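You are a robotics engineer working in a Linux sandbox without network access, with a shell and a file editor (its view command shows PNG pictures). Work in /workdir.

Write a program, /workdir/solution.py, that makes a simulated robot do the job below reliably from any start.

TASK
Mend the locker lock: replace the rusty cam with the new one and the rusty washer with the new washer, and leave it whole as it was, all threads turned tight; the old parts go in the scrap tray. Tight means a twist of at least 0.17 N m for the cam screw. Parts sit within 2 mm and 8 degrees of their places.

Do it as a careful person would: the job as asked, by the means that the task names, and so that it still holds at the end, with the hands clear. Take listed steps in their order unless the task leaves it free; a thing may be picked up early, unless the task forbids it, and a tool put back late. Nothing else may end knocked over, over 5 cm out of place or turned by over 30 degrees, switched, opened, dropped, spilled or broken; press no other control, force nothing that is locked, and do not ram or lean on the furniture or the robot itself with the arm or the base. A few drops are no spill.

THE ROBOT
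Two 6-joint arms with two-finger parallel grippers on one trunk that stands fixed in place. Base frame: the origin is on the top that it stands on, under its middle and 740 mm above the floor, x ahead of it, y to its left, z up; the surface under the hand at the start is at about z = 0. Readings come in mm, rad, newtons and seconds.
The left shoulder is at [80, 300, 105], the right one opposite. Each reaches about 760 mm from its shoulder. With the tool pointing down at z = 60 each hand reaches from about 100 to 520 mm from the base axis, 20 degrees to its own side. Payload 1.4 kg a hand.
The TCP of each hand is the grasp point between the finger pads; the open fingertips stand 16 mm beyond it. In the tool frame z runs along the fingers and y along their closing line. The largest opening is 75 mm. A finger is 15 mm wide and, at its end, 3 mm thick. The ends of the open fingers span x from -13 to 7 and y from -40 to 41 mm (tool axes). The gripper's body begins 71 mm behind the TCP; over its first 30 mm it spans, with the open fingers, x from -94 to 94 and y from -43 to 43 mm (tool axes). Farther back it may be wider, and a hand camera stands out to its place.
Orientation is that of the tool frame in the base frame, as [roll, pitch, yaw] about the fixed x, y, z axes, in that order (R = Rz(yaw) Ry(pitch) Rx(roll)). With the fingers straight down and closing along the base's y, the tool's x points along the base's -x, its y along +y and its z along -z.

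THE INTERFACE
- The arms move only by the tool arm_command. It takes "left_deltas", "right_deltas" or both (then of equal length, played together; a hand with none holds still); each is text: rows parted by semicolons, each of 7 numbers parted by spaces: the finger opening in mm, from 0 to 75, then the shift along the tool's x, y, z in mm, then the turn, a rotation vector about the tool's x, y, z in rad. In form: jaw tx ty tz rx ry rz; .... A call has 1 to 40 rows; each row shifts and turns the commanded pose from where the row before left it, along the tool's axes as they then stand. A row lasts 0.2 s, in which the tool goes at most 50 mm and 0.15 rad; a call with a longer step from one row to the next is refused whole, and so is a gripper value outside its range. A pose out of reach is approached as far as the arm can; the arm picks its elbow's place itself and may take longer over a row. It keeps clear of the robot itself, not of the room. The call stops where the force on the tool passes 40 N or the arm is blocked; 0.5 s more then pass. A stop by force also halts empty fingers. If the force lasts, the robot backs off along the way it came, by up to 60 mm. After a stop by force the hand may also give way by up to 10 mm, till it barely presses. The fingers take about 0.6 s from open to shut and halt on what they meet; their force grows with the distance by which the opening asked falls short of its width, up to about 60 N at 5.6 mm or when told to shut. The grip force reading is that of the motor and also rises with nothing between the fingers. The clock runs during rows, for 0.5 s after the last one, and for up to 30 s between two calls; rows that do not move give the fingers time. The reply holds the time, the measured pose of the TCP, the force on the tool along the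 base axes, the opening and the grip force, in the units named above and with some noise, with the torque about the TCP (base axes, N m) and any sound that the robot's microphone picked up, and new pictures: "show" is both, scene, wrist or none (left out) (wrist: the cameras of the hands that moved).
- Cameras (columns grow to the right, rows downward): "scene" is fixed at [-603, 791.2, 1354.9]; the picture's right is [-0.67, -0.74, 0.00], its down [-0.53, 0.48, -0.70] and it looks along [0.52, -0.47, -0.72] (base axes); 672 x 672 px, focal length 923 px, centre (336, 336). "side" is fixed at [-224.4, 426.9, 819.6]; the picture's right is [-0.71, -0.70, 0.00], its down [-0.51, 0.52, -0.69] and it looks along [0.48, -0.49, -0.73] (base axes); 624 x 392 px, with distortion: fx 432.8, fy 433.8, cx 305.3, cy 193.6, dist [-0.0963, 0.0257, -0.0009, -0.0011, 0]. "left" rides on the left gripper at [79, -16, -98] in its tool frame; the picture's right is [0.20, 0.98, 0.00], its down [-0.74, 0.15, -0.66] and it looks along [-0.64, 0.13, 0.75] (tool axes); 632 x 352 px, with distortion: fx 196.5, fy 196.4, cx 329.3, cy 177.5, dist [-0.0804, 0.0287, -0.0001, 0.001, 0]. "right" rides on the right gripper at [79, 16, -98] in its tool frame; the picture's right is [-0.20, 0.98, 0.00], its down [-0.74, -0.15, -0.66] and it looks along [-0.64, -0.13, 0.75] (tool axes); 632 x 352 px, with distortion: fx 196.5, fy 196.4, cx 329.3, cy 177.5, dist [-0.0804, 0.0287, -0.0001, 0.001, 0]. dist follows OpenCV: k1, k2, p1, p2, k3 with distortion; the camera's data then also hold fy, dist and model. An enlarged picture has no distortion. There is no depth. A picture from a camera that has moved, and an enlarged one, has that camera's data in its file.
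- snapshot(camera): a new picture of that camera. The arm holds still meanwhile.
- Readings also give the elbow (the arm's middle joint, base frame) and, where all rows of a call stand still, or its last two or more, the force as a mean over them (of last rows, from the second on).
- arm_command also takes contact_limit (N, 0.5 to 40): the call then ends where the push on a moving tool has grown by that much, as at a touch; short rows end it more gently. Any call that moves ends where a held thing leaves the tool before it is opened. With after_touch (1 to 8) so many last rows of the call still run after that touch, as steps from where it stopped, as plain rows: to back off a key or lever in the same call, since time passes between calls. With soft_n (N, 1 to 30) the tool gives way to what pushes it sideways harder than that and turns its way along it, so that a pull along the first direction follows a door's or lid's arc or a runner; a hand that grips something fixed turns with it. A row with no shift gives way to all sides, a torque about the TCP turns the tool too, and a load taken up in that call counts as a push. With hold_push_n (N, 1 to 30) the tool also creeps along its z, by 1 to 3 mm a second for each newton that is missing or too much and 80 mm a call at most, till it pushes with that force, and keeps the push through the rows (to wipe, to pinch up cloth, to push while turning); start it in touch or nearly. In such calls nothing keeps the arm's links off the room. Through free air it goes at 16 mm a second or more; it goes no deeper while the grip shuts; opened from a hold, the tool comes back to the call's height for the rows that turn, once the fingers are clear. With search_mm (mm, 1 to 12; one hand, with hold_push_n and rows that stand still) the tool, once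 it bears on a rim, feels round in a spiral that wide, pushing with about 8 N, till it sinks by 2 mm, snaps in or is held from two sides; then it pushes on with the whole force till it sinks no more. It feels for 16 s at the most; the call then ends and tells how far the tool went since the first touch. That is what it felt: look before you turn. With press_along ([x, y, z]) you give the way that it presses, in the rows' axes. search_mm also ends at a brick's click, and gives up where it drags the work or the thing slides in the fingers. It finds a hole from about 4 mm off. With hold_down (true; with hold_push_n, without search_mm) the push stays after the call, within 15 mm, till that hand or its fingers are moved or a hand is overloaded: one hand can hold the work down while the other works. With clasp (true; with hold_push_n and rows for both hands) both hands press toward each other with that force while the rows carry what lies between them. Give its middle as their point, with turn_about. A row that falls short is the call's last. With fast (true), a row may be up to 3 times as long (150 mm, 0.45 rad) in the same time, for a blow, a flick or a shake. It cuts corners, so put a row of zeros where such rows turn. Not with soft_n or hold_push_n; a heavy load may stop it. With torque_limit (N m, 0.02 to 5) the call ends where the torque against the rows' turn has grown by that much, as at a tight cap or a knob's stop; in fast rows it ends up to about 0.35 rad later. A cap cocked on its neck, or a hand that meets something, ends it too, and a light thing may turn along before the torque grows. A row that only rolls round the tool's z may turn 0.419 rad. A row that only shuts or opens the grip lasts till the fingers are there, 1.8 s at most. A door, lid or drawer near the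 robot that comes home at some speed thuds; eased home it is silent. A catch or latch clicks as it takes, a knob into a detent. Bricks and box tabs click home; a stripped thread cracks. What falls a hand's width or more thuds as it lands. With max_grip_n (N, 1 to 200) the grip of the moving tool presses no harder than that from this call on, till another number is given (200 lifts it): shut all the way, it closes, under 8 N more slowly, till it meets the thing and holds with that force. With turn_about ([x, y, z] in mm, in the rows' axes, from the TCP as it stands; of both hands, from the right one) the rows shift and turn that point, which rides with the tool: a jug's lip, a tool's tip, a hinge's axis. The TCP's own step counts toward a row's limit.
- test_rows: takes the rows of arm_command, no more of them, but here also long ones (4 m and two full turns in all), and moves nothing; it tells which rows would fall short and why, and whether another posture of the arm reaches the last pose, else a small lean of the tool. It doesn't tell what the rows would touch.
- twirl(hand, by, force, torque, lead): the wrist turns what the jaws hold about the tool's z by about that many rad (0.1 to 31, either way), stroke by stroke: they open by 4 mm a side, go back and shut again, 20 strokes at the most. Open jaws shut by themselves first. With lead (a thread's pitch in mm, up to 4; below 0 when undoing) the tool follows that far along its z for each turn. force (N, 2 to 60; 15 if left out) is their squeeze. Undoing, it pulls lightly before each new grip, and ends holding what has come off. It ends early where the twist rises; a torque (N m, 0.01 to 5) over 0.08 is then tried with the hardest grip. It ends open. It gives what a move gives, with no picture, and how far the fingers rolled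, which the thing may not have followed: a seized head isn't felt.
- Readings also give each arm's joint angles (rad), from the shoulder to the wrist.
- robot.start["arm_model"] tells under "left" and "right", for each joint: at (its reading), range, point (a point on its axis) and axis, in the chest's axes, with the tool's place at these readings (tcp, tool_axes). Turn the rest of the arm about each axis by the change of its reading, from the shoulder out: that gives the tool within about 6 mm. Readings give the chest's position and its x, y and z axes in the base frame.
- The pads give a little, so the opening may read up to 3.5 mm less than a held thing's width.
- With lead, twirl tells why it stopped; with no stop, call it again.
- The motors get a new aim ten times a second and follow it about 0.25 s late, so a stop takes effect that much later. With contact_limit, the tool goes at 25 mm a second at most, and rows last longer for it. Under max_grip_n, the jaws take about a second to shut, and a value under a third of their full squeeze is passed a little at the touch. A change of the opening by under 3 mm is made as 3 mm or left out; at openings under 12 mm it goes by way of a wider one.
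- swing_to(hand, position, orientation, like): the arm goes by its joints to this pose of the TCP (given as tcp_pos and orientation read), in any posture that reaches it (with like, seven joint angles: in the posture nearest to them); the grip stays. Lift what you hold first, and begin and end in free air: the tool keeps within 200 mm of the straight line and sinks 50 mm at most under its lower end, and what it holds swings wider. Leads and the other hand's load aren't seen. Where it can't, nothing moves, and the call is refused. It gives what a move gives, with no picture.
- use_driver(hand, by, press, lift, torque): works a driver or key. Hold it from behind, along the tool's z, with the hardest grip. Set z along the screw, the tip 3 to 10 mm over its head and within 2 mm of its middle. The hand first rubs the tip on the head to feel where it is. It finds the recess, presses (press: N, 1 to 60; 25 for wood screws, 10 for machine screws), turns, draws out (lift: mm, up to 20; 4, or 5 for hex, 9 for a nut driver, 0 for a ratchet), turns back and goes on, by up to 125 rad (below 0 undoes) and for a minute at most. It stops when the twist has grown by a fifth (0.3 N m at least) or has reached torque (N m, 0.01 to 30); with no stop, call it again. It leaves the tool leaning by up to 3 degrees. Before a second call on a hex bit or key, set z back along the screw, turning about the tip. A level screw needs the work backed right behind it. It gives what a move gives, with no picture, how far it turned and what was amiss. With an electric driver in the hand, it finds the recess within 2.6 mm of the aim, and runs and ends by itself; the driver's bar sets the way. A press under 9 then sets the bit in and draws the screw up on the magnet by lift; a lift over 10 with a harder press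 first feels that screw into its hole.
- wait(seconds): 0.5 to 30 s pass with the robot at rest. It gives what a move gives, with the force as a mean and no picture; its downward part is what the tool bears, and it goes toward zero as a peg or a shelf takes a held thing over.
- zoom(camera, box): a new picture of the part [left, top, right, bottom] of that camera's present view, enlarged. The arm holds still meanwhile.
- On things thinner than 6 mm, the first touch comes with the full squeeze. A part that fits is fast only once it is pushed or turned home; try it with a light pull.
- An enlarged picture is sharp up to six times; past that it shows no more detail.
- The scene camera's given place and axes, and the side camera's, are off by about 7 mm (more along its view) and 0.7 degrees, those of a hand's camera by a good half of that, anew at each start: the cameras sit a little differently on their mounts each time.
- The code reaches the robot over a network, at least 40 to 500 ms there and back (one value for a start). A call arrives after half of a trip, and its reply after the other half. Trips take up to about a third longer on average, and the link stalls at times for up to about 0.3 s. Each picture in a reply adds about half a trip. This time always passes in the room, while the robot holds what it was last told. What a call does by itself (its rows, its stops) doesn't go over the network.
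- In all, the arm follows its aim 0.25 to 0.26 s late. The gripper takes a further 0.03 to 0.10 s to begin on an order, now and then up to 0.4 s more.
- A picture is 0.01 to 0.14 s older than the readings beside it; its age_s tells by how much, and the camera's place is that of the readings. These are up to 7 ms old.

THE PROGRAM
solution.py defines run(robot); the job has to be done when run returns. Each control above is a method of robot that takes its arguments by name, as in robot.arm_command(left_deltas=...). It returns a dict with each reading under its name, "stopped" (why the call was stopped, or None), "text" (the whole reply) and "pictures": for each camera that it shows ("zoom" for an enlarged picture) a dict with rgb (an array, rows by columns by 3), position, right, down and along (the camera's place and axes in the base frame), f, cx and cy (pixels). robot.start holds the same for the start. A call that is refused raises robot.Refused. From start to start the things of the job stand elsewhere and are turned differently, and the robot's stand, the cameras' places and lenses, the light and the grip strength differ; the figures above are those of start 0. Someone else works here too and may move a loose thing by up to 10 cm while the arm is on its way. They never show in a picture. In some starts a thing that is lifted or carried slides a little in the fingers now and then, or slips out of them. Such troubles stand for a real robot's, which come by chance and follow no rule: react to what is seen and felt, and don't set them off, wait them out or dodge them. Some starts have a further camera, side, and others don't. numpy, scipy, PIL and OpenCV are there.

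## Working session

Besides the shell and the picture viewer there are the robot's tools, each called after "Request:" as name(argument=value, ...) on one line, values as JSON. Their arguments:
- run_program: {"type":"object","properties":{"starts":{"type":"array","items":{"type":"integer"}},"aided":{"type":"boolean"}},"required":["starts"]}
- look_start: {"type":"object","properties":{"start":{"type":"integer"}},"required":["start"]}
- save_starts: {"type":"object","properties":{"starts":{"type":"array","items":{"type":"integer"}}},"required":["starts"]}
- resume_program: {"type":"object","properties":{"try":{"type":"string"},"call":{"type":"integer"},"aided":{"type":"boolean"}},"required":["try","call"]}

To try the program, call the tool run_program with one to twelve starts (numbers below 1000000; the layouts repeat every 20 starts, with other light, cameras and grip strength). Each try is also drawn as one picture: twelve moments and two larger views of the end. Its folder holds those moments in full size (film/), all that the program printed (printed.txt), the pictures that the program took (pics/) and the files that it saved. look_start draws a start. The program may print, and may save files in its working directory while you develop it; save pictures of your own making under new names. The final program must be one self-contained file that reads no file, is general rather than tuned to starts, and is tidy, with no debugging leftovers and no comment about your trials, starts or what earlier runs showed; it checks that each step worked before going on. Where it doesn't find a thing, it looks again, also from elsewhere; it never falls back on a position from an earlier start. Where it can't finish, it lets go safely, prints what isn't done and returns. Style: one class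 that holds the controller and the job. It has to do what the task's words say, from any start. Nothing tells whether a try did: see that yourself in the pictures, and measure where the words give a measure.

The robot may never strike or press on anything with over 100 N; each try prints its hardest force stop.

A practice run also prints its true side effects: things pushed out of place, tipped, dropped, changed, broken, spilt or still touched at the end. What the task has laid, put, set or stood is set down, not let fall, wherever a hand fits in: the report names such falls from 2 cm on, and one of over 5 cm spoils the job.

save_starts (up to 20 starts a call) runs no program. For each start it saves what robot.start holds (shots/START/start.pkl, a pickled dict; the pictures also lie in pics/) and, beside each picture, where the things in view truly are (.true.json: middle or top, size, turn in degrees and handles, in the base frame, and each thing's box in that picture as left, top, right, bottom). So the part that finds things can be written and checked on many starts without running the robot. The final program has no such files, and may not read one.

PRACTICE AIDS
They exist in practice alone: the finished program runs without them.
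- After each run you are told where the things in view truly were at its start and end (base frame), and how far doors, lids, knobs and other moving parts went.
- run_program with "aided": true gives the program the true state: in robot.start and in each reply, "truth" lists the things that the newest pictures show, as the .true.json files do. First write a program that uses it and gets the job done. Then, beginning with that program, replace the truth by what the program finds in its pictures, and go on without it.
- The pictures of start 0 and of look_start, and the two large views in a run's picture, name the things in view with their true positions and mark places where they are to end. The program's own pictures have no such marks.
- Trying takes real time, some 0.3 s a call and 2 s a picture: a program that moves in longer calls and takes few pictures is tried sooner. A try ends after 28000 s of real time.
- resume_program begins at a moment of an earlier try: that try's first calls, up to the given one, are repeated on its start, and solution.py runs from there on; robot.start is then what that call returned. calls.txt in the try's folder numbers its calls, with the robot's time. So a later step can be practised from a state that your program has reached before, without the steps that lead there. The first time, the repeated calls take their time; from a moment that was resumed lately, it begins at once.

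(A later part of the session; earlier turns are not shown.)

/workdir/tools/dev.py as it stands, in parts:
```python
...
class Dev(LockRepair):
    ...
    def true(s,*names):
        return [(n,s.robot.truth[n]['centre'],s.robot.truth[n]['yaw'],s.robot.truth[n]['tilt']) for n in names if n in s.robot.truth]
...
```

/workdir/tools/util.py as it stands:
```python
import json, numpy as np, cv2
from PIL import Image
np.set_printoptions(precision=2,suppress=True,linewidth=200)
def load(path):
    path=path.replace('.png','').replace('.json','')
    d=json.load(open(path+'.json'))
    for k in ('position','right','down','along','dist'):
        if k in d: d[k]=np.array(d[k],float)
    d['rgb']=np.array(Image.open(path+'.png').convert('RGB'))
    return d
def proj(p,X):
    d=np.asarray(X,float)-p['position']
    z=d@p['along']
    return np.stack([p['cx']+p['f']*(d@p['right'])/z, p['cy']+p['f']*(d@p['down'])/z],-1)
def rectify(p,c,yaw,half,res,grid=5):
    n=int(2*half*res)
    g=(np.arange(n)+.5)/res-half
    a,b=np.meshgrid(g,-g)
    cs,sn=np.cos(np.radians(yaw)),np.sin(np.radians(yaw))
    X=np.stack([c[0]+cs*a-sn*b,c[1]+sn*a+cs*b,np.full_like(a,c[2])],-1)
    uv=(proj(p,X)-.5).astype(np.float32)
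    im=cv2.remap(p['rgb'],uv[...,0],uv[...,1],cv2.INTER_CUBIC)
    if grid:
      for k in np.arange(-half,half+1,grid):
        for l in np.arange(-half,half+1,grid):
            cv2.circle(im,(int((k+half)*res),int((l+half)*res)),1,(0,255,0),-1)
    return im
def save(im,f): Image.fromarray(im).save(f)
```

```bash
cd /workdir && cat tools/dev.py && cat tools/show.py && ls tools runs | tail -80 && cat solution.py
```

```text
import sys,pickle,glob,os,traceback; sys.path.insert(0,'/workdir')
import core
from core import *
np.set_printoptions(precision=2,suppress=True,linewidth=200)
LOG=open('log.txt','w')
def log(*a): print(*a,file=LOG,flush=True)
class Counted:
    def __init__(s,robot,n=0): s.r=robot;s.n=n;s.start=robot.start;s.Refused=robot.Refused;s.last=robot.start;s.truth={}
    def __getattr__(s,name):
        f=getattr(s.r,name)
        def call(**kw):
            r=f(**kw);s.n+=1
            if 'time_s' in r: s.last=r
            for t in r.get('truth',[]): s.truth[t['name']]=t
            if r.get('stopped'): log(s.n,'STOP',r['stopped'][:110])
            for l in r.get('text','').split('\n'):
                if 'sound' in l or 'heard' in l: log(s.n,'SOUND',l)
            return r
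        return call
NAMES={id(v):k for k,v in vars(core).items() if isinstance(v,Record)}
FITS=[];CUR=[None]
_measure=core.measure
def measure(view,shape,starts,colour=None,least=.55,**o):
    got=[];_fit=core.fit
    def fit(*a,**k): got.append(_fit(*a,**k));return got[-1]
    core.fit=fit
    try: r=_measure(view,shape,starts,colour,least,**o)
    finally: core.fit=_fit
    b=max(got,key=lambda f:f.score);J=CUR[0];n=NAMES.get(id(shape),'?')
    FITS.append((view.n,n,view.pose,b.pose,apply(b.pose,shown_edges(view,shape,b.pose)[:,:3]),r is not None))
    log(view.n,'  fit',n,'OK' if r is not None else 'NO',f'{b.score:.2f} {b.share:.2f}',b.pose[:3,3],f'yaw {yaw_of(b.pose):.1f}',np.degrees(b.pose[:2,2]).round(1))
    return r
core.measure=measure
class Dev(LockRepair):
    def __init__(s,robot,resume=None):
        CUR[0]=s;s.nudges=[]
        if resume is None: super().__init__(Counted(robot))
        else:
            d=pickle.load(open(resume,'rb'));n=d.pop('n');s.__dict__.update(d);s.robot=Counted(robot,n);s.nudges=[]
    def mark(s,name):
        d={k:v for k,v in s.__dict__.items() if k not in('robot','nudges')};d['n']=s.robot.n
        pickle.dump(d,open(name+'.pkl','wb'));log(s.robot.n,'MARK',name,s.robot.last['time_s'])
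    def look(s,*a,**k):
        v=super().look(*a,**k);v.n=s.robot.n;return v
    def nudge(s,hand,step,learn=True):
        q=hand.joints;b=hand.breakaway.copy();super().nudge(hand,step,learn);s.nudges.append((hand.name,step,hand.joints-q,b,learn))
    def trim(s,hand,goal,*a,**k):
        n=s.robot.n;P=k.get('point',FINGERTIPS);e0=s.miss(hand.pose@P,goal@P);r=super().trim(hand,goal,*a,**k);e=s.miss(hand.pose@P,goal@P)
        if k.get('tries',1)==0: return r
        log(s.robot.n,'  trim',r,s.robot.n-n,e0[:3].round(1),'->',e[:3],np.degrees(e[3:]).round(1));return r
    def say(s,*a):
        log(s.robot.n,*a)
    def true(s,*names):
        return [(n,s.robot.truth[n]['centre'],s.robot.truth[n]['yaw'],s.robot.truth[n]['tilt']) for n in names if n in s.robot.truth]
    def done(s): pickle.dump((FITS,s.nudges),open('fits.pkl','wb'))
def traced(name):
    def f(s,*a,**k):
        r=getattr(LockRepair,name)(s,*a,**k)
        log(s.robot.n,name,[x if isinstance(x,(str,int)) else round(x,2) if isinstance(x,float) else getattr(x,'name','.') for x in a],'->',r if isinstance(r,(str,bool,float,int,np.bool_)) else '','w',s.left.width,s.right.width,'t',s.robot.last['time_s']);return r
    setattr(Dev,name,f)
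for n in ('calibrate','map_lock','pick','lay_down','let_go','seat','is_seated','lower_screw','start_thread','screw_in','tighten','find','regain','survey','pinch_head','withdraw','in_tray'): traced(n)
def marked(name):
    def f(s,*a):
        r=getattr(LockRepair,name)(s,*a);s.mark('_'.join([name,*a]).replace(' ','_'));return r
    setattr(Dev,name,f)
for n in ('get_ready','unscrew','scrap','fit_new','park_screw','unpark_screw','start_thread'): marked(n)
def twist(s,turn,*a,**k):
    h=s.right;r=LockRepair.twist(s,turn,*a,**k)
    log(s.robot.n,'  twist',turn,k,'did',round(r.turned,1),'rise',round(r.rise,1),'w',h.width,s.robot.last['right_ft_torque'][2],s.robot.last['right_grasp_force'],'RESISTED' if r.resisted else '');return r
Dev.twist=twist
def see_screw(s,*a):
    r=LockRepair.see_screw(s,*a);log(s.robot.n,'  screw height',round(r[1],2),s.true('cam screw','new cam'));return r
Dev.see_screw=see_screw
def follow_hole(s,shape,g):
    r=LockRepair.follow_hole(s,shape,g);h=s.right;f=r@spin(z=s.heading(h,h.pose)-yaw_of(r));log(s.robot.n,'  tip',(inverse(f)@h.pose@h.held.pose@SCREW_TIP)[:3,3].round(1));return r
Dev.follow_hole=follow_hole
def hook_on(s,hand,corner):
    a=hand.pose@hand.held.pose;LockRepair.hook_on(s,hand,corner);log(s.robot.n,'  hook',corner,a[:3,3],'moved',(hand.pose@hand.held.pose-a)[:3,3],s.robot.last[hand.name+'_wrist_force'])
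Dev.hook_on=hook_on
_pg=LockRepair.plan_grip
def plan_grip(s,hand,name,*a):
    p=_pg(s,hand,name,*a)
    log(s.robot.n,'  plan',hand.name,name,a,p and f"cost {p.cost:.1f} h{wrap(yaw_of(p.grip)+180)%360:.0f} l{tilt_of(p.grip):.0f} open {p.opening}");return p
Dev.plan_grip=plan_grip
def go(robot,body,resume=None):
    J=Dev(robot,resume)
    try: body(J)
    except Exception: print(traceback.format_exc()[-700:])
    finally: J.done()
"""show.py run_dir first_call last_call [cols width] : zoom pictures with their fits"""
import sys,pickle,glob; sys.path[:0]=['/workdir','/workdir/tools']
from data import *
def zooms(d):
    calls=[l.split() for l in open(d+'/calls.txt') if l.strip() and l.split()[0].isdigit()]
    ns=[int(c[0]) for c in calls if c[-1]=='zoom'];fs=sorted(glob.glob(d+'/pics/*zoom.png'),key=lambda f:int(f.split('/')[-1].split('_')[0]))
    return dict(zip(ns[-len(fs):],fs))
if __name__=='__main__':
    d=sys.argv[1];a,b=int(sys.argv[2]),int(sys.argv[3]);cols=int(sys.argv[4]) if len(sys.argv)>4 else 3;w=int(sys.argv[5]) if len(sys.argv)>5 else 500
    F=pickle.load(open(d+'/fits.pkl','rb'))[0];ims=[]
    for n,f in zooms(d).items():
        if not a<=n<=b: continue
        v=vw(f);im=v.rgb.copy();last={}
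        for x in F:
            if x[0]==n: last[x[1]]=x
        for x in last.values():
            if len(sys.argv)>6: break
            v.pose=x[2]
            for px,py in project(v,x[4]): cv2.circle(im,(int(px),int(py)),1,(0,255,0) if x[5] else (255,0,255),-1)
        cv2.putText(im,str(n),(5,25),0,.9,(255,255,0),2);ims.append(im)
    tile(ims,cols,width=w)
runs:
002_start0
003_start0
004_start0
005_start5
006_start5
007_start5
008_start1
008_start2
008_start3
009_start1
010_start5
011_start5
012_start5
013_start5
014_start5
015_start5
016_start5
017_start5
018_start7
019_start0
019_start1
019_start2
019_start3
019_start4
019_start5
019_start6
019_start7
019_start8
019_start9
020_start3
020_start5
021_start5
022_start5
023_start5
024_start5
025_start5
026_start0
026_start3
026_start5
027_start3
028_start3
029_start3
030_start3
031_start3
032_start3
032_start5
033_start3
034_start3
035_start3
036_start3
037_start3
038_start3
039_start3
040_start3
041_start3
042_start0
042_start13
042_start17
042_start5
042_start7
042_start8
043_start3

tools:
__pycache__
arm.py
arm2.py
data.py
dev.py
exp.py
kin.py
mont.py
plot.py
show.py
util.py
vis.py
import sys; sys.path.insert(0,'/workdir/tools')
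from exp import *
def body(J):
    h=J.right;J.travel(h,shift(260,-300,120)@reaching(0));first=1;out=[]
    for r in (90,105,120,140,160,185):
        o=f'{r}: '
        for lean in (-10,0,15):
          for roll in (-110,-90,-60,-30,0,30,60,90,110):
            g=shift(60+r*np.cos(.4),-300+r*np.sin(.4),2)@reaching(23+roll,lean)
            c=h.command;rows=[]
            for p in (shift(*(g[:3,3]-[60,-300,0])*[1,1,0]*(200/r-1))@shift(z=100)@g,shift(*(g[:3,3]-[60,-300,0])*[1,1,0]*(200/r-1))@g,g): rows.append(J.row(h,p))
            h.command=c
            R=J.robot.test_rows(right_deltas=';'.join(rows));t=R['text'];out.append((r,lean,roll,J.solve(h,g) is not None,t))
            if first: print({k:v for k,v in R.items() if k!='pictures'});first=0
    pickle.dump(out,open('rows.pkl','wb'))
def run(robot): go(robot,body)
```

```bash
cd /workdir && python3 -c "
import pickle,re
R=pickle.load(open('runs/043_start3/rows.pkl','rb'))
from collections import defaultdict
T=defaultdict(str)
for r,lean,roll,ok,t in R:
    m=re.findall(r'short by ([\d.]+)',t)
    body='body' in t
    T[(r,lean)]+=f' {roll:4d}:'+('ok' if ok else '--')+('B' if body else ' ')+(m[-1] if m else '').ljust(4)
for k,v in T.items(): print(k,v)
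print(R[0][4]); print(R[-1][4])
"; cat tools/exp.py; cat /tmp/plan.py
```

```text
(90, -10)  -110:okB46.0  -90:okB40.0  -60:okB14.0  -30:ok         0:okB52.0   30:okB53.0   60:okB15.0   90:okB40.0  110:okB76.0
(90, 0)  -110:okB50.0  -90:okB40.0  -60:okB26.0  -30:okB15.0    0:okB72.0   30:okB66.0   60:okB29.0   90:okB36.0  110:okB49.0
(90, 15)  -110:okB50.0  -90:okB43.0  -60:okB41.0  -30:okB32.0    0:okB106.0   30:okB87.0   60:okB41.0   90:okB40.0  110:okB52.0
(105, -10)  -110:okB31.0  -90:okB24.0  -60:ok       -30:ok         0:okB38.0   30:okB38.0   60:okB3.0    90:okB25.0  110:okB61.0
(105, 0)  -110:okB36.0  -90:okB25.0  -60:okB10.0  -30:ok         0:okB57.0   30:okB53.0   60:okB14.0   90:okB21.0  110:okB34.0
(105, 15)  -110:okB35.0  -90:okB27.0  -60:okB25.0  -30:okB15.0    0:okB88.0   30:okB69.0   60:okB27.0   90:okB25.0  110:okB37.0
(120, -10)  -110:okB17.0  -90:okB9.0   -60:ok       -30:ok         0:okB23.0   30:okB23.0   60:ok        90:okB10.0  110:okB46.0
(120, 0)  -110:okB21.0  -90:okB10.0  -60:ok       -30:ok         0:okB41.0   30:okB36.0   60:ok        90:okB6.0   110:okB20.0
(120, 15)  -110:okB20.0  -90:okB12.0  -60:okB11.0  -30:ok         0:okB73.0   30:okB55.0   60:okB11.0   90:okB10.0  110:okB21.0
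(140, -10)  -110:ok       -90:ok       -60:ok       -30:ok         0:ok        30:ok        60:ok        90:ok       110:okB27.0
(140, 0)  -110:ok       -90:ok       -60:ok       -30:ok         0:okB21.0   30:okB16.0   60:ok        90:ok       110:ok     
(140, 15)  -110:ok       -90:ok       -60:ok       -30:ok         0:okB53.0   30:okB36.0   60:ok        90:ok       110:ok     
(160, -10)  -110:ok       -90:ok       -60:ok       -30:ok         0:ok        30:ok        60:ok        90:ok       110:okB7.0 
(160, 0)  -110:ok       -90:ok       -60:ok       -30:ok         0:ok        30:ok        60:ok        90:ok       110:ok     
(160, 15)  -110:ok       -90:ok       -60:ok       -30:ok         0:okB36.0   30:okB16.0   60:ok        90:ok       110:ok     
(185, -10)  -110:ok       -90:ok       -60:ok       -30:ok         0:ok        30:ok        60:ok        90:ok       110:ok     
(185, 0)  -110:ok       -90:ok       -60:ok       -30:ok         0:ok        30:ok        60:ok        90:ok       110:ok     
(185, 15)  -110:ok       -90:ok       -60:ok       -30:ok         0:okB9.0    30:ok        60:ok        90:ok       110:ok     
right hand would fall short: row 3 (row 3: the arm would meet the robot's body; short by 46.0 mm and 0.0 rad; no clear posture reaches the last pose from here)
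every row is in reach
from dev import *
def fixmount(J):
    for h in J.hands:
        J.read(J.robot.wait(seconds=.5));a=h.pose;J.look(h,a[:3,3]);h.stated_mount=inverse(a)@h.pose@h.stated_mount
def resync(J,h,p=None):
    p=h.pose if p is None else p;q=J.solve(h,p,h.joints,-1)
    J.read(J.robot.swing_to(hand=h.name,position=list(p[:3,3]),orientation=list(Rotation.from_matrix(p[:3,:3]).as_euler('xyz')),like=list(np.insert(q,2,0))));h.aim=q;h.command=p
def rel(h,lock):
    r=inverse(lock)@h.pose@h.held.pose;return np.r_[r[:3,3],np.degrees(rotvec(r))].round(1)
def st(J,h,lock):
    J.look(h,lock[:3,3],44);t=J.robot.truth[h.held.name]
    return f"\n    {J.robot.n} {rel(h,lock)} true {t['centre']} {t['yaw']} {t['tilt']} F {J.robot.last[h.name+'_wrist_force']}"
def trial(J,h,lock,method,e,yaw=0):
    n=J.robot.n;t=J.robot.last['time_s'];at=lambda p:J.holding_at(h,p)
    base=lock@shift(*e)@spin(z=yaw);tr=[]
    if method[0]=='tilt':
        _,th,off,D,S=method;u=np.array([1,1,0])/2**.5
        base=base@shift(*u*off)@shift(z=-3)@spin(*np.cross([0,0,1],u)*th)@shift(z=3)
    J.glide(h,at(shift(z=15)@base));J.trim(h,at(shift(z=5.5)@base),(.4,.4,.8,1),tries=8);tr.append(st(J,h,lock))
    if method[0]=='search':
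        J.play(h,[h.joints])
        r=J.read(J.robot.arm_command(**{h.name+'_deltas':';'.join(['0 0 0 0 0 0 0']*3)},hold_push_n=method[1],search_mm=method[2]));J.forget_aim(h)
        log([l for l in r['text'].split('\n') if ':' not in l[:22] or 'stop' in l]);tr.append(st(J,h,lock));up=45
    else:
        J.trim(h,at(shift(z=2.6)@base),(.4,.4,.5,1),tries=3,learn=False);tr.append(st(J,h,lock));p=h.pose;up=25
        if method[0]=='tilt':
            J.play(h,J.line(h,shift(z=-D)@p,step=4,start=h.joints));tr.append(st(J,h,lock))
            J.play(h,J.line(h,shift(*lock[:3,:3]@u*-S)@shift(z=-D)@p,step=1.5));tr.append(st(J,h,lock))
        else:
            _,D,A=method;path=J.line(h,shift(z=-D)@p,step=4,start=h.joints)
            for k in range(36): path+=J.line(h,shift(A*(k+12)/48*np.cos(k*.7),A*(k+12)/48*np.sin(k*.7),-D)@p,start=path[-1])
            J.play(h,path);tr.append(st(J,h,lock))
    ok=J.robot.truth[h.held.name]['centre'][2]
    J.play(h,J.line(h,shift(z=up)@h.pose,step=5,start=h.joints));resync(J,h)
    old=h.held.pose;s=J.see_held(h);d=inverse(old)@h.held.pose
    log('TRIAL',method,e,ok,*tr,'slip',d[:3,3].round(1),np.degrees(rotvec(d)).round(1),J.robot.n-n)
    print(method,e,ok,'slip',np.degrees(rotvec(d)).round(0),J.robot.n-n)
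    return s is not None
def quick(J,h,lock,method,e,yaw=0,z0=5.5):
    n=J.robot.n;at=lambda p:J.holding_at(h,p);base=lock@shift(*e)@spin(z=yaw)
    J.glide(h,at(shift(z=z0+9)@base));J.trim(h,at(shift(z=z0)@base),(.4,.4,1,1),tries=6);a=rel(h,lock);t=J.robot.last['time_s'];x=''
    if method[0]=='search':
        J.play(h,[h.joints])
        r=J.read(J.robot.arm_command(**{h.name+'_deltas':';'.join(['0 0 0 0 0 0 0']*2)},hold_push_n=method[1],search_mm=method[2]));J.forget_aim(h)
        x=[l.split(':')[-1] for l in r['text'].split('\n') if 'first touch' in l],r['stopped'];up=45
    else:
        J.play(h,J.line(h,shift(z=-method[1])@h.pose,step=2,start=h.joints));up=22
    b=rel(h,lock);t=J.robot.last['time_s']-t;f=J.robot.last[h.name+'_wrist_force']
    J.play(h,J.line(h,shift(z=up)@h.pose,step=8,start=h.joints));resync(J,h)
    print(method[0],a[:3],yaw,'->',b[:3],x,f[2],f'{t:.0f}s')
def screwin(J,h,lock,e,tilt=12,off=1,d=(1,0),S=11,D=12,pic=False):
    at=lambda p:J.holding_at(h,p);d=np.array(d,float);n=np.array([-d[1],d[0]])
    def tp(a=0,b=0,z=0,share=1): return shift(*(d*a+n*b),z)@spin(*n*tilt*share)@shift(z=10)
    tip=lambda:(inverse(lock)@h.pose@h.held.pose@shift(z=-10))[:3,3].round(1)
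    base=lock@shift(*e);N=J.robot.n;o=[]
    J.glide(h,at(base@tp(-off,0,11)));J.trim(h,at(base@tp(-off,0,2.5)),(.6,.6,1,1.5),tries=6);J.trim(h,at(base@tp(-off,0,.3)),(.6,.6,.8,1.5),tries=3,learn=False);o.append(tip())
    start=h.pose@h.held.pose@inverse(tp())
    for leg in ([(0,0,-D,1)],[(S*.7,0,-D,1),(S,S*.4,-D,1),(S,-S*.4,-D,1),(S,0,-D,1)],[(S*.7,0,-D-2,0),(0,3,-D-4,0),(0,-3,-D-4,0),(1,0,-D-4,0)]):
        path=[h.aim]
        for a in leg: path+=J.line(h,at(start@tp(*a)),step=2.5,start=path[-1])
        J.play(h,path);o.append(tip())
        if pic: J.look(h,lock[:3,3],24)
    print(e,tilt,d,*o,J.robot.n-N);return o[-1][2]<-2.6
def tipv(J,h,lock,shape=None):
    l=J.see_hole(shape or OPEN_LOCK,lock,4)
    if l is None: return 'none'
    f=l@spin(z=J.heading(h,h.pose)-yaw_of(l));r=inverse(f)@h.pose@h.held.pose@shift(z=-10);return np.r_[r[:3,3],np.degrees(rotvec(r))[:2]].round(1)
def tipr(J,h,f):
    return (inverse(f)@h.pose@h.held.pose@shift(z=-10))[:3,3].round(1)
def sl(x,y,z,t): return shift(x,y,z)@spin(y=-t)@shift(z=10)
def relook(J,h,lock):
    v=J.look(h,apply(lock,(6,0,0)),48);v.screens.append(silhouette(v,apply(h.pose@h.held.pose,SCREW.hull),8))
    l=search(v,OPEN_LOCK,lock,4,yaws=(0,),heights=(-1.5,0,1.5),least=.5,slack=(3,3,2,.7,.7,1.5))
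    return lock if l is None else l
import sys,json,pickle,time; sys.path[:0]=['/workdir','/workdir/tools']
from core import *
for s in range(20):
    L={}
    for c in ('scene','side','left','right'):
        try:
            for t in json.load(open(f'/workdir/shots/{s}/pics/000_{c}.true.json'))['things']: L[t['name']]=t
        except FileNotFoundError: pass
    J=LockRepair(Record(start=pickle.load(open(f'/workdir/shots/{s}/start.pkl','rb'))))
    P=lambda n,dy,z:shift(*L[n]['centre'][:2],z)@spin(z=L[n]['yaw']+dy)
    lock=shift(*(L['cam screw']['centre'][:2] if 'cam screw' in L else (300,-90)),60)@spin(z=90)
    J.places={'lock':lock,'rusty cam':lock,'rusty washer':lock@shift(z=-3),'tray':P('red scrap tray',0,30),'board':P('spares board',180,8),'new cam':P('new cam',180,19)@shift(-10.5),'new washer':P('new washer',0,L['new washer']['centre'][2]+1.5)}
    o=f'{s:2d}';t=time.time()
    for n in ('rusty cam','rusty washer','new washer','new cam'):
        o+=' | '
        for h in J.hands:
            p=J.plan_grip(h,n,15)
            o+=h.name[0]+(' --------- ' if p is None else f"{p.cost:3.0f} h{wrap(yaw_of(p.grip)+180)%360:3.0f} l{tilt_of(p.grip):2.0f} {'n' if p.opening-p.width<9 else ' '}")
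    o+=' drop'
    for h in J.hands:
        p=J.plan_drop(h,15);o+=' -' if p is None else f' {p.cost:.0f}/{tilt_of(p.pose):.0f}'
    print(o,f'{time.time()-t:.0f}s')
```

View /workdir/start0/pics/000_scene.png

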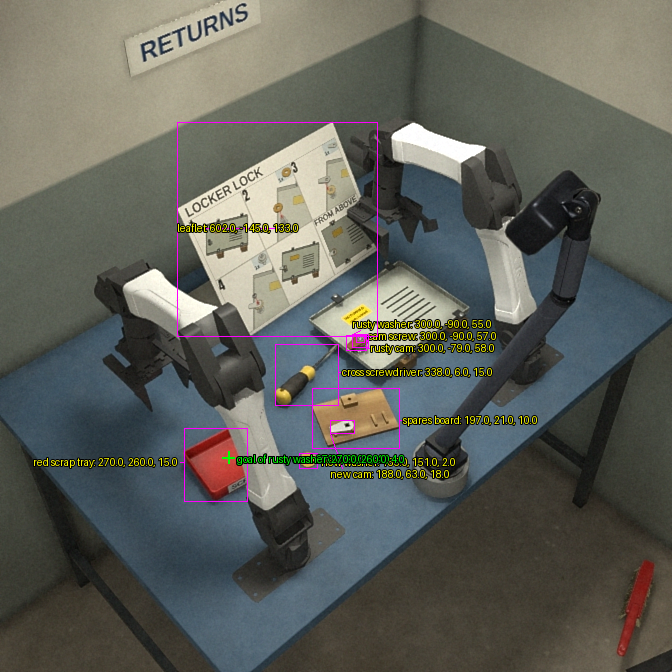

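```bash
cd /workdir && python3 -c "
import json
for s in range(20):
    L={}
    for c in ('scene','side','left','right'):
        try:
            for t in json.load(open(f'/workdir/shots/{s}/pics/000_{c}.true.json'))['things']: L[t['name']]=t
        except FileNotFoundError: pass
    f=lambda n:(f\"{L[n]['centre'][0]:4.0f},{L[n]['centre'][1]:4.0f},{L[n]['centre'][2]:2.0f} y{L[n]['yaw']:4.0f}\" if n in L else '-'*18)
    print(f'{s:2d}',*[n[:5]+' '+f(n) for n in ('leaflet','red scrap tray','spares board','new washer','cross screwdriver')],sep=' | ')
print(L['leaflet'])
"; grep -n "" runs/042_start8/log.txt | sed -n '150,260p' | cut -c1-170
```

```text
 0 | leafl  602,-145,133 y -87 | red s  270, 260,15 y -98 | spare  197,  21,10 y-114 | new w  183, 151, 2 y -78 | cross  338,   6,15 y -78
 1 | leafl  609, -64,133 y -84 | red s  379, 275,15 y -86 | spare  210,  92,10 y-108 | new w  225, -40, 2 y  34 | cross  390,  47,15 y -97
 2 | leafl  579,-312,133 y -76 | red s  248, 168,15 y -59 | spare  274,-116,10 y-104 | new w  187,  15, 2 y 136 | cross  385, -96,15 y -86
 3 | leafl  574,-256,133 y -97 | red s  301, 326,15 y -69 | spare  288, 137,10 y -98 | new w  187, 101, 2 y -68 | cross  383,  75,15 y -89
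 4 | leafl  614,-304,133 y -94 | red s  188, 152,15 y -64 | spare  293, -60,10 y -88 | new w  191, -63, 2 y -55 | cross  429, -93,15 y -90
 5 | leafl  578,-308,133 y-103 | red s  235, 135,15 y-110 | spare  213, -48,10 y -62 | new w  218,   0,10 y  21 | cross  371, -60,15 y -81
 6 | leafl  567,-186,133 y -89 | red s  216, 159,15 y-103 | spare  172, -89,10 y -60 | new w  198,-160, 8 y-116 | cross  320, -43,15 y -69
 7 | leafl  575,-173,133 y -84 | red s  304, 294,15 y -64 | spare  160,  33,10 y -99 | new w   89, -18, 6 y 128 | cross  349,  16,15 y -98
 8 | leafl  532,-248,133 y -94 | red s  359, 221,15 y-103 | spare  135, -10,10 y-108 | new w  238, -83, 2 y  -9 | cross  339,  24,15 y -69
 9 | leafl  583, -67,133 y -85 | red s  313, 278,15 y -55 | spare  253, 107,10 y -88 | new w  193,  -1, 2 y-106 | cross  369,  20,15 y-101
10 | leafl  573,-116,133 y -85 | red s  313, 335,15 y -60 | spare  280,  88,10 y -75 | new w  173,  76, 2 y  71 | cross  420,  56,15 y -90
11 | leafl  595,-110,133 y -95 | red s  361, 274,15 y-126 | spare  167,  -6,10 y -72 | new w  183,  39,10 y  95 | cross  318,  43,15 y -90
12 | leafl  610,-125,133 y -94 | red s  268, 262,15 y -93 | spare  266,  81,10 y -97 | new w  191, -40, 2 y-123 | cross  388,  86,15 y -99
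13 | leafl  569,-174,133 y -89 | red s  174,  87,15 y -71 | spare  183,-156,10 y-127 | new w  170,-255, 2 y  65 | cross  323, -44,15 y -86
14 | leafl  592,-124,133 y -89 | red s  389, 263,15 y-109 | spare  156,   2,10 y-108 | new w  170, -74,10 y 100 | cross  269,  38,15 y -86
15 | leafl  600,-300,133 y -82 | red s  174, 147,15 y -93 | spare  256,  -9,10 y -89 | new w  230,-123, 2 y-147 | cross  406, -85,15 y -83
16 | leafl  578,-400,133 y -81 | red s  235, 169,15 y-108 | spare  182, -42,10 y-108 | new w  129,  21, 2 y  78 | cross  397,   5,15 y -59
17 | leafl  554,-127,133 y -86 | red s  410, 313,15 y-110 | spare  232, 127,10 y-124 | new w  289, 125,10 y-119 | cross  370, 115,15 y -89
18 | leafl  587,-223,133 y -93 | red s  355, 243,15 y -67 | spare  199,  12,10 y-121 | new w  174, -43,10 y  72 | cross  415, -31,15 y -86
19 | leafl  594,-134,133 y -99 | red s  273, 267,15 y-101 | spare  223,  54,10 y -58 | new w  194, -96, 2 y -67 | cross  343,  36,15 y -94
{'name': 'leaflet', 'centre': [594.0, -134.0, 133.0], 'size': [420.0, 193.0, 265.0], 'yaw': -99.0, 'tilt': 0, 'foot_top_z': [0.0, 265.0], 'box': [306, 146, 1013, 556]}
150:175   tip [ 2.2 -1.  -5.1]
151:175 lower_screw ['.', '.', np.float64(100.48)] -> True w 60.0 9.0 t 322.7
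152:179 let_go ['right', 24] ->  w 60.0 23.8 t 328.2
153:179 MARK park_screw 328.2
154:179   plan left rusty cam (15,) None
155:179   plan right rusty cam (15,) cost 3.2 h0 l0 open 38
156:179   plan right rusty cam (15,) cost 3.2 h0 l0 open 38
157:181   fit CAM OK 0.86 0.61 [ 246.69 -142.88   59.52] yaw 86.3 [ 0.5 -1.4]
158:181   plan right rusty cam (5,) cost 3.5 h0 l0 open 38
159:183   fit CAM OK 0.81 0.65 [ 246.72 -143.62   60.09] yaw 86.2 [ 1.3 -0.9]
160:185   trim True 2 [ 0.8 -0.2 -9.9] -> [ 0.35 -0.52 -0.2 ] [ 0.8 -0.3 -0.2]
161:186   fit CAM OK 0.80 0.65 [ 246.8  -143.72   60.14] yaw 86.2 [ 1.2 -0.9]
162:191   trim True 5 [ 0.3  0.2 -7.3] -> [ 0.19 -0.64  0.35] [ 1.  -0.8 -0.3]
163:194   fit CAM OK 0.89 0.46 [ 246.91 -143.99   82.59] yaw 85.8 [ 0.9 -0.3]
164:194 pick ['right', 'rusty cam'] -> True w 60.0 22.3 t 350.1
165:196   fit TRAY OK 0.65 0.87 [360.07 213.06  21.47] yaw -105.8 [-6.2 -0. ]
166:201 let_go ['right', 34] ->  w 60.0 34.2 t 371.3
167:201 lay_down ['right', 'tray'] -> True w 60.0 34.2 t 371.3
168:204   fit TRAY OK 0.93 0.93 [362.16 240.05  35.18] yaw -105.8 [ 2.8 -1.9]
169:204 find ['right', 'tray'] ->  w 60.0 34.2 t 374.5
170:204 in_tray ['rusty cam'] -> True w 60.0 34.2 t 374.5
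171:204 MARK scrap_rusty_cam 374.5
172:204   plan left rusty washer (15,) cost 11.8 h225 l25 open 46
173:204   plan right rusty washer (15,) cost 4.5 h0 l0 open 46
174:205   plan left rusty washer (15,) cost 11.8 h225 l25 open 46
175:207   fit WASHER OK 0.74 0.72 [ 256.36 -135.99   58.26] yaw 88.4 [-0.7 -0.8]
176:207   plan left rusty washer (5,) cost 9.1 h195 l20 open 46
177:209   fit WASHER OK 0.66 0.72 [ 253.85 -135.92   59.34] yaw 88.0 [-0.4 -0.8]
178:211   trim True 2 [-1.7 -1.6 -6.6] -> [ 0.1   0.26 -0.74] [-0.8 -0.5 -0.3]
179:212   fit WASHER OK 0.65 0.71 [ 253.84 -135.75   59.23] yaw 88.1 [-0.4 -0.8]
180:216   trim True 4 [ 1.1 -0.3 -7.9] -> [-0.5  -0.28  0.33] [-1.6 -0.8 -0. ]
181:219   fit WASHER OK 0.76 0.63 [ 254.96 -137.94   92.29] yaw 88.1 [-0.4  0.3]
182:219 pick ['left', 'rusty washer'] -> True w 30.4 34.2 t 411.1
183:221   fit TRAY OK 0.78 0.85 [362.48 242.32  27.53] yaw -103.0 [-2.4 -4.2]
184:226 let_go ['left', 42] ->  w 41.5 34.2 t 427.8
185:226 lay_down ['left', 'tray'] -> True w 41.5 34.2 t 427.8
186:229   fit TRAY OK 0.78 0.95 [360.18 242.9   26.42] yaw -103.9 [ 0.1 -1.5]
187:229 find ['left', 'tray'] ->  w 41.5 34.2 t 430.6
188:229 in_tray ['rusty washer'] -> True w 41.5 34.2 t 430.6
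189:229 MARK scrap_rusty_washer 430.6
190:229   plan left new washer (15,) cost 20.8 h195 l20 open 46
191:229   plan right new washer (15,) cost 2.2 h0 l0 open 46
192:230   plan right new washer (15,) cost 2.2 h0 l0 open 46
193:232   fit WASHER OK 0.94 0.66 [233.7  -83.05   4.15] yaw 76.9 [ 1.  -1.3]
194:233   fit BOARD OK 0.91 0.68 [135.18  -5.46  12.32] yaw 68.4 [ 1. -1.]
195:233   plan right new washer (5,) cost 2.5 h0 l0 open 46
196:235   fit WASHER OK 0.87 0.70 [233.51 -85.22   4.69] yaw 76.9 [ 1.4 -1. ]
197:238   trim True 3 [ 0.7 -0.5 -8.9] -> [ 0.98 -0.07  1.  ] [ 0.8 -0.6 -0.4]
198:239   fit WASHER OK 0.83 0.70 [233.71 -85.43   4.57] yaw 76.7 [ 1.3 -0.9]
199:242   trim True 3 [ 1.2  0.6 -6. ] -> [ 0.95  0.2  -0.32] [ 1.  -0.7 -0.1]
200:245   fit WASHER OK 0.88 0.56 [231.28 -88.12  23.66] yaw 76.8 [2.4 0.6]
201:245 pick ['right', 'new washer'] -> True w 41.5 30.2 t 459.2
202:248   fit WASHER OK 0.89 0.55 [ 248.31 -141.83   94.33] yaw -4.2 [ 1.3 -0.8]
203:248   fit BARE_LOCK OK 0.80 0.49 [ 248.55 -138.56   61.54] yaw -4.2 [ 1.  -0.8]
204:250   trim True 1 [ 0.3  1.  -7.5] -> [0.51 0.13 0.13] [ 1.  -1.2  0.3]
205:251   trim True 1 [ 0.5  0.2 -2.7] -> [ 0.11 -0.28 -0.68] [ 1.2 -1.4  0.1]
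206:252   hook (-1, 1) [ 247.02 -136.63   65.44] moved [ 1.72 -1.53 -7.58] [0.8, -1.0, 7.4]
207:253   fit WASHER NO 0.74 0.56 [ 248.61 -138.08   57.65] yaw -4.1 [ 1.8 -0.8]
208:253   fit WASHER OK 0.74 0.56 [ 248.61 -138.08   57.64] yaw -4.1 [ 1.8 -0.9]
209:253   fit BORE OK 0.88 1.00 [ 248.48 -137.83   60.65] yaw -4.1 [ 1.8 -0.9]
210:253 is_seated ['right', '.', 3] -> True w 41.5 30.2 t 482.7
211:256 let_go ['right', 44] ->  w 41.5 44.4 t 486.6
212:256 seat ['right'] -> True w 41.5 44.4 t 486.6
213:256 MARK fit_new_new_washer 486.6
214:256   plan left new cam (15, False) cost 16.0 h270 l10 open 59
215:256   plan left new cam (15,) cost 116.0 h270 l10 open 59
216:256   plan right new cam (15,) cost 11.2 h0 l5 open 38
217:256   plan right new cam (15,) cost 11.2 h0 l5 open 38
218:258   fit CAM OK 0.94 0.61 [113.02  19.92  23.97] yaw 68.4 [ 2.1 -1.3]
219:259   fit BOARD OK 0.90 0.46 [127.28 -12.44  10.86] yaw 68.8 [ 2.3 -1.3]
220:259   plan right new cam (5,) cost 8.9 h0 l0 open 38
221:261   fit CAM OK 0.93 0.65 [114.54  17.67  24.61] yaw 68.2 [ 1.7 -1.1]
222:263   trim True 2 [ 1.7 -1.  -8.5] -> [ 0.43 -0.74 -1.  ] [ 1.4 -0.2 -0.2]
223:264   fit CAM OK 0.93 0.65 [114.39  17.24  24.48] yaw 68.3 [ 1.7 -0.9]
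224:266   trim True 2 [ 0.4 -0.3 -8.4] -> [0.61 0.49 0.38] [ 1.7 -0.  -0.1]
225:269   fit CAM NO 0.52 0.45 [113.23  12.34  42.39] yaw 69.3 [ 0.2 -0.7]
226:269   fit CAM OK 0.89 0.46 [113.97  13.94  41.58] yaw 68.7 [1.9 0.9]
227:269 pick ['right', 'new cam'] -> True w 41.5 22.3 t 504.6
228:272   fit CAM OK 0.86 0.45 [ 247.75 -141.9    94.1 ] yaw 85.8 [ 1.6 -0.5]
229:272   fit LOCK_WITH_WASHER OK 0.86 0.66 [ 246.47 -144.29   61.46] yaw 85.7 [ 1.2 -0.4]
230:276   trim True 3 [ 0.1  1.3 -7.8] -> [-0.15 -0.15  0.07] [ 0.6 -0.8  0. ]
231:278   trim True 2 [-0.2 -0.1 -2.7] -> [-0.29 -0.35 -0.83] [ 0.5 -0.9  0.1]
232:279   hook (-1, 1) [ 245.11 -145.44   65.49] moved [ 0.18  0.19 -1.96] [0.8, 1.3, 12.0]
233:280   fit CAM OK 0.90 0.46 [ 245.29 -145.86   63.  ] yaw 85.1 [ 1.4 -1.3]
234:280   fit BORE OK 0.85 1.00 [ 246.21 -145.28   62.99] yaw 85.1 [ 1.4 -1.3]
235:280 is_seated ['right', '.', 0] -> False w 41.5 22.3 t 531.7
236:283   fit CAM OK 0.90 0.45 [ 246.8  -145.61   95.76] yaw 85.7 [ 1.7 -0.2]
237:283   fit LOCK_WITH_WASHER OK 0.87 0.58 [ 246.41 -144.16   61.17] yaw 85.6 [ 1.2 -0.2]
238:288   trim True 4 [ 1.   0.4 -7.5] -> [-0.27 -0.26 -0.63] [ 0.9 -0.9  0.1]
239:290   trim True 2 [-0.3 -0.2 -3.4] -> [-0.14 -0.36 -0.33] [ 1.3 -1.3  0.2]
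240:291   hook (-1, 1) [ 244.9  -145.28   64.7 ] moved [ 0.69  0.13 -1.5 ] [-0.1, 1.7, 12.5]
241:292   fit CAM OK 0.90 0.45 [ 245.7  -145.68   62.94] yaw 85.3 [ 1.3 -1.6]
242:292 is_seated ['right', '.', 0] -> False w 41.5 22.3 t 557.6
243:295   fit CAM OK 0.92 0.45 [ 246.78 -145.25   95.37] yaw 85.6 [1.8 0.1]
244:295   fit LOCK_WITH_WASHER OK 0.87 0.56 [ 246.08 -144.88   61.47] yaw 85.5 [1.  0.1]
245:298   trim True 2 [ 0.6  0.4 -8.2] -> [ 0.36 -0.04 -0.1 ] [ 1.2 -1.  -0.1]
246:300   trim True 2 [ 0.3 -0.  -2.9] -> [0.34 0.18 0.2 ] [ 1.3 -1.1  0.1]
247:301   hook (-1, 1) [ 243.12 -147.34   64.5 ] moved [ 0.76 -0.25 -1.33] [0.3, 2.9, 11.6]
248:302   fit CAM OK 0.93 0.45 [ 244.07 -148.4    62.93] yaw 85.3 [ 0.9 -2. ]
249:302   fit BORE NO 0.46 1.00 [ 243.68 -148.93   62.92] yaw 85.3 [ 0.9 -2. ]
250:302 is_seated ['right', '.', 0] -> False w 41.5 22.3 t 581.0
251:305   fit CAM OK 0.94 0.44 [ 246.65 -145.44   95.72] yaw 85.7 [1.3 0.3]
252:305   fit LOCK_WITH_WASHER OK 0.82 0.49 [ 245.76 -145.18   61.76] yaw 85.5 [1.  0.3]
253:308   trim True 2 [ 0.7  0.3 -7.7] -> [0.42 0.03 0.3 ] [ 0.9 -0.8  0.1]
254:311   trim True 3 [ 0.4  0.  -2.5] -> [-0.38  0.14  0.2 ] [ 1.  -1.   0.3]
255:312   hook (-1, 1) [ 245.24 -146.13   64.75] moved [ 0.9  -0.14 -2.33] [1.0, 2.2, 9.6]
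256:313   fit CAM OK 0.94 0.44 [ 246.22 -147.09   62.98] yaw 85.2 [ 0.3 -5.4]
257:313   fit BORE OK 0.72 1.00 [ 246.49 -144.95   63.18] yaw 85.2 [ 0.3 -5.4]
258:313 is_seated ['right', '.', 0] -> False w 41.5 22.3 t 606.1
259:316   fit CAM OK 0.90 0.43 [ 246.23 -145.68   95.19] yaw 85.5 [ 1.5 -0. ]
260:316   fit LOCK_WITH_WASHER OK 0.75 0.29 [ 245.91 -144.96   62.21] yaw 85.7 [0.9 0.1]
```

```bash
cd /workdir && python3 tools/show.py runs/042_start8 248 313 3 600 x && cat tools/data.py | head -40
```

```text
import sys,json,glob,pickle; sys.path[:0]=['/workdir','/workdir/tools']
import numpy as np,cv2
from util import load,save
import core
from core import *
def shots(run='019',starts=range(10)):
    out=[]
    for s in starts:
        d=f'/workdir/runs/{run}_start{s}'
        L=json.load(open(f'/workdir/shots/{s}/pics/000_scene.true.json'))['things']
        for c in ('side','left','right'): L+=json.load(open(f'/workdir/shots/{s}/pics/000_{c}.true.json'))['things']
        truth={t['name']:t for t in L}
        for f,(tag,h,T,w) in zip(sorted(glob.glob(d+'/pics/*zoom.png')),json.load(open(d+'/tags.json'))):
            out.append(Record(start=s,file=f,tag=tag,hand=h,pose=np.array(T),width=w,truth=truth))
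    return out
def vw(f):
    p=load(f);v=make_view(p,camera_pose(p));v.rgb=p['rgb'];return v
def tile(ims,cols,name='pics/a.png',width=None):
    if width: ims=[cv2.resize(i,(width,i.shape[0]*width//i.shape[1]),interpolation=cv2.INTER_AREA) for i in ims]
    H=max(i.shape[0] for i in ims);W=max(i.shape[1] for i in ims);R=-(-len(ims)//cols)
    o=np.zeros((R*H,cols*W,3),np.uint8)
    for k,i in enumerate(ims): o[k//cols*H:k//cols*H+i.shape[0],k%cols*W:k%cols*W+i.shape[1]]=i
    save(o,'/workdir/'+name)
def overlay(v,items,k=2,crop=None):
    im=cv2.resize(v.rgb,None,fx=k,fy=k,interpolation=cv2.INTER_CUBIC)
    for (sh,T),c in zip(items,[(0,255,0),(255,0,255),(0,255,255),(255,255,0)]):
        for x,y in project(v,apply(T,shown_edges(v,sh,T)[:,:3])): cv2.circle(im,(int(x*k),int(y*k)),1,c,-1)
    if crop is not None:
        x,y=(project(v,crop[0])*k).astype(int);r=int(crop[1]*k*v.focal/np.linalg.norm(crop[0]-v.pose[:3,3]))
        im=cv2.resize(np.pad(im,((r,r),(r,r),(0,0)))[max(y,0):y+2*r,max(x,0):x+2*r],(480,480))
    return im
```

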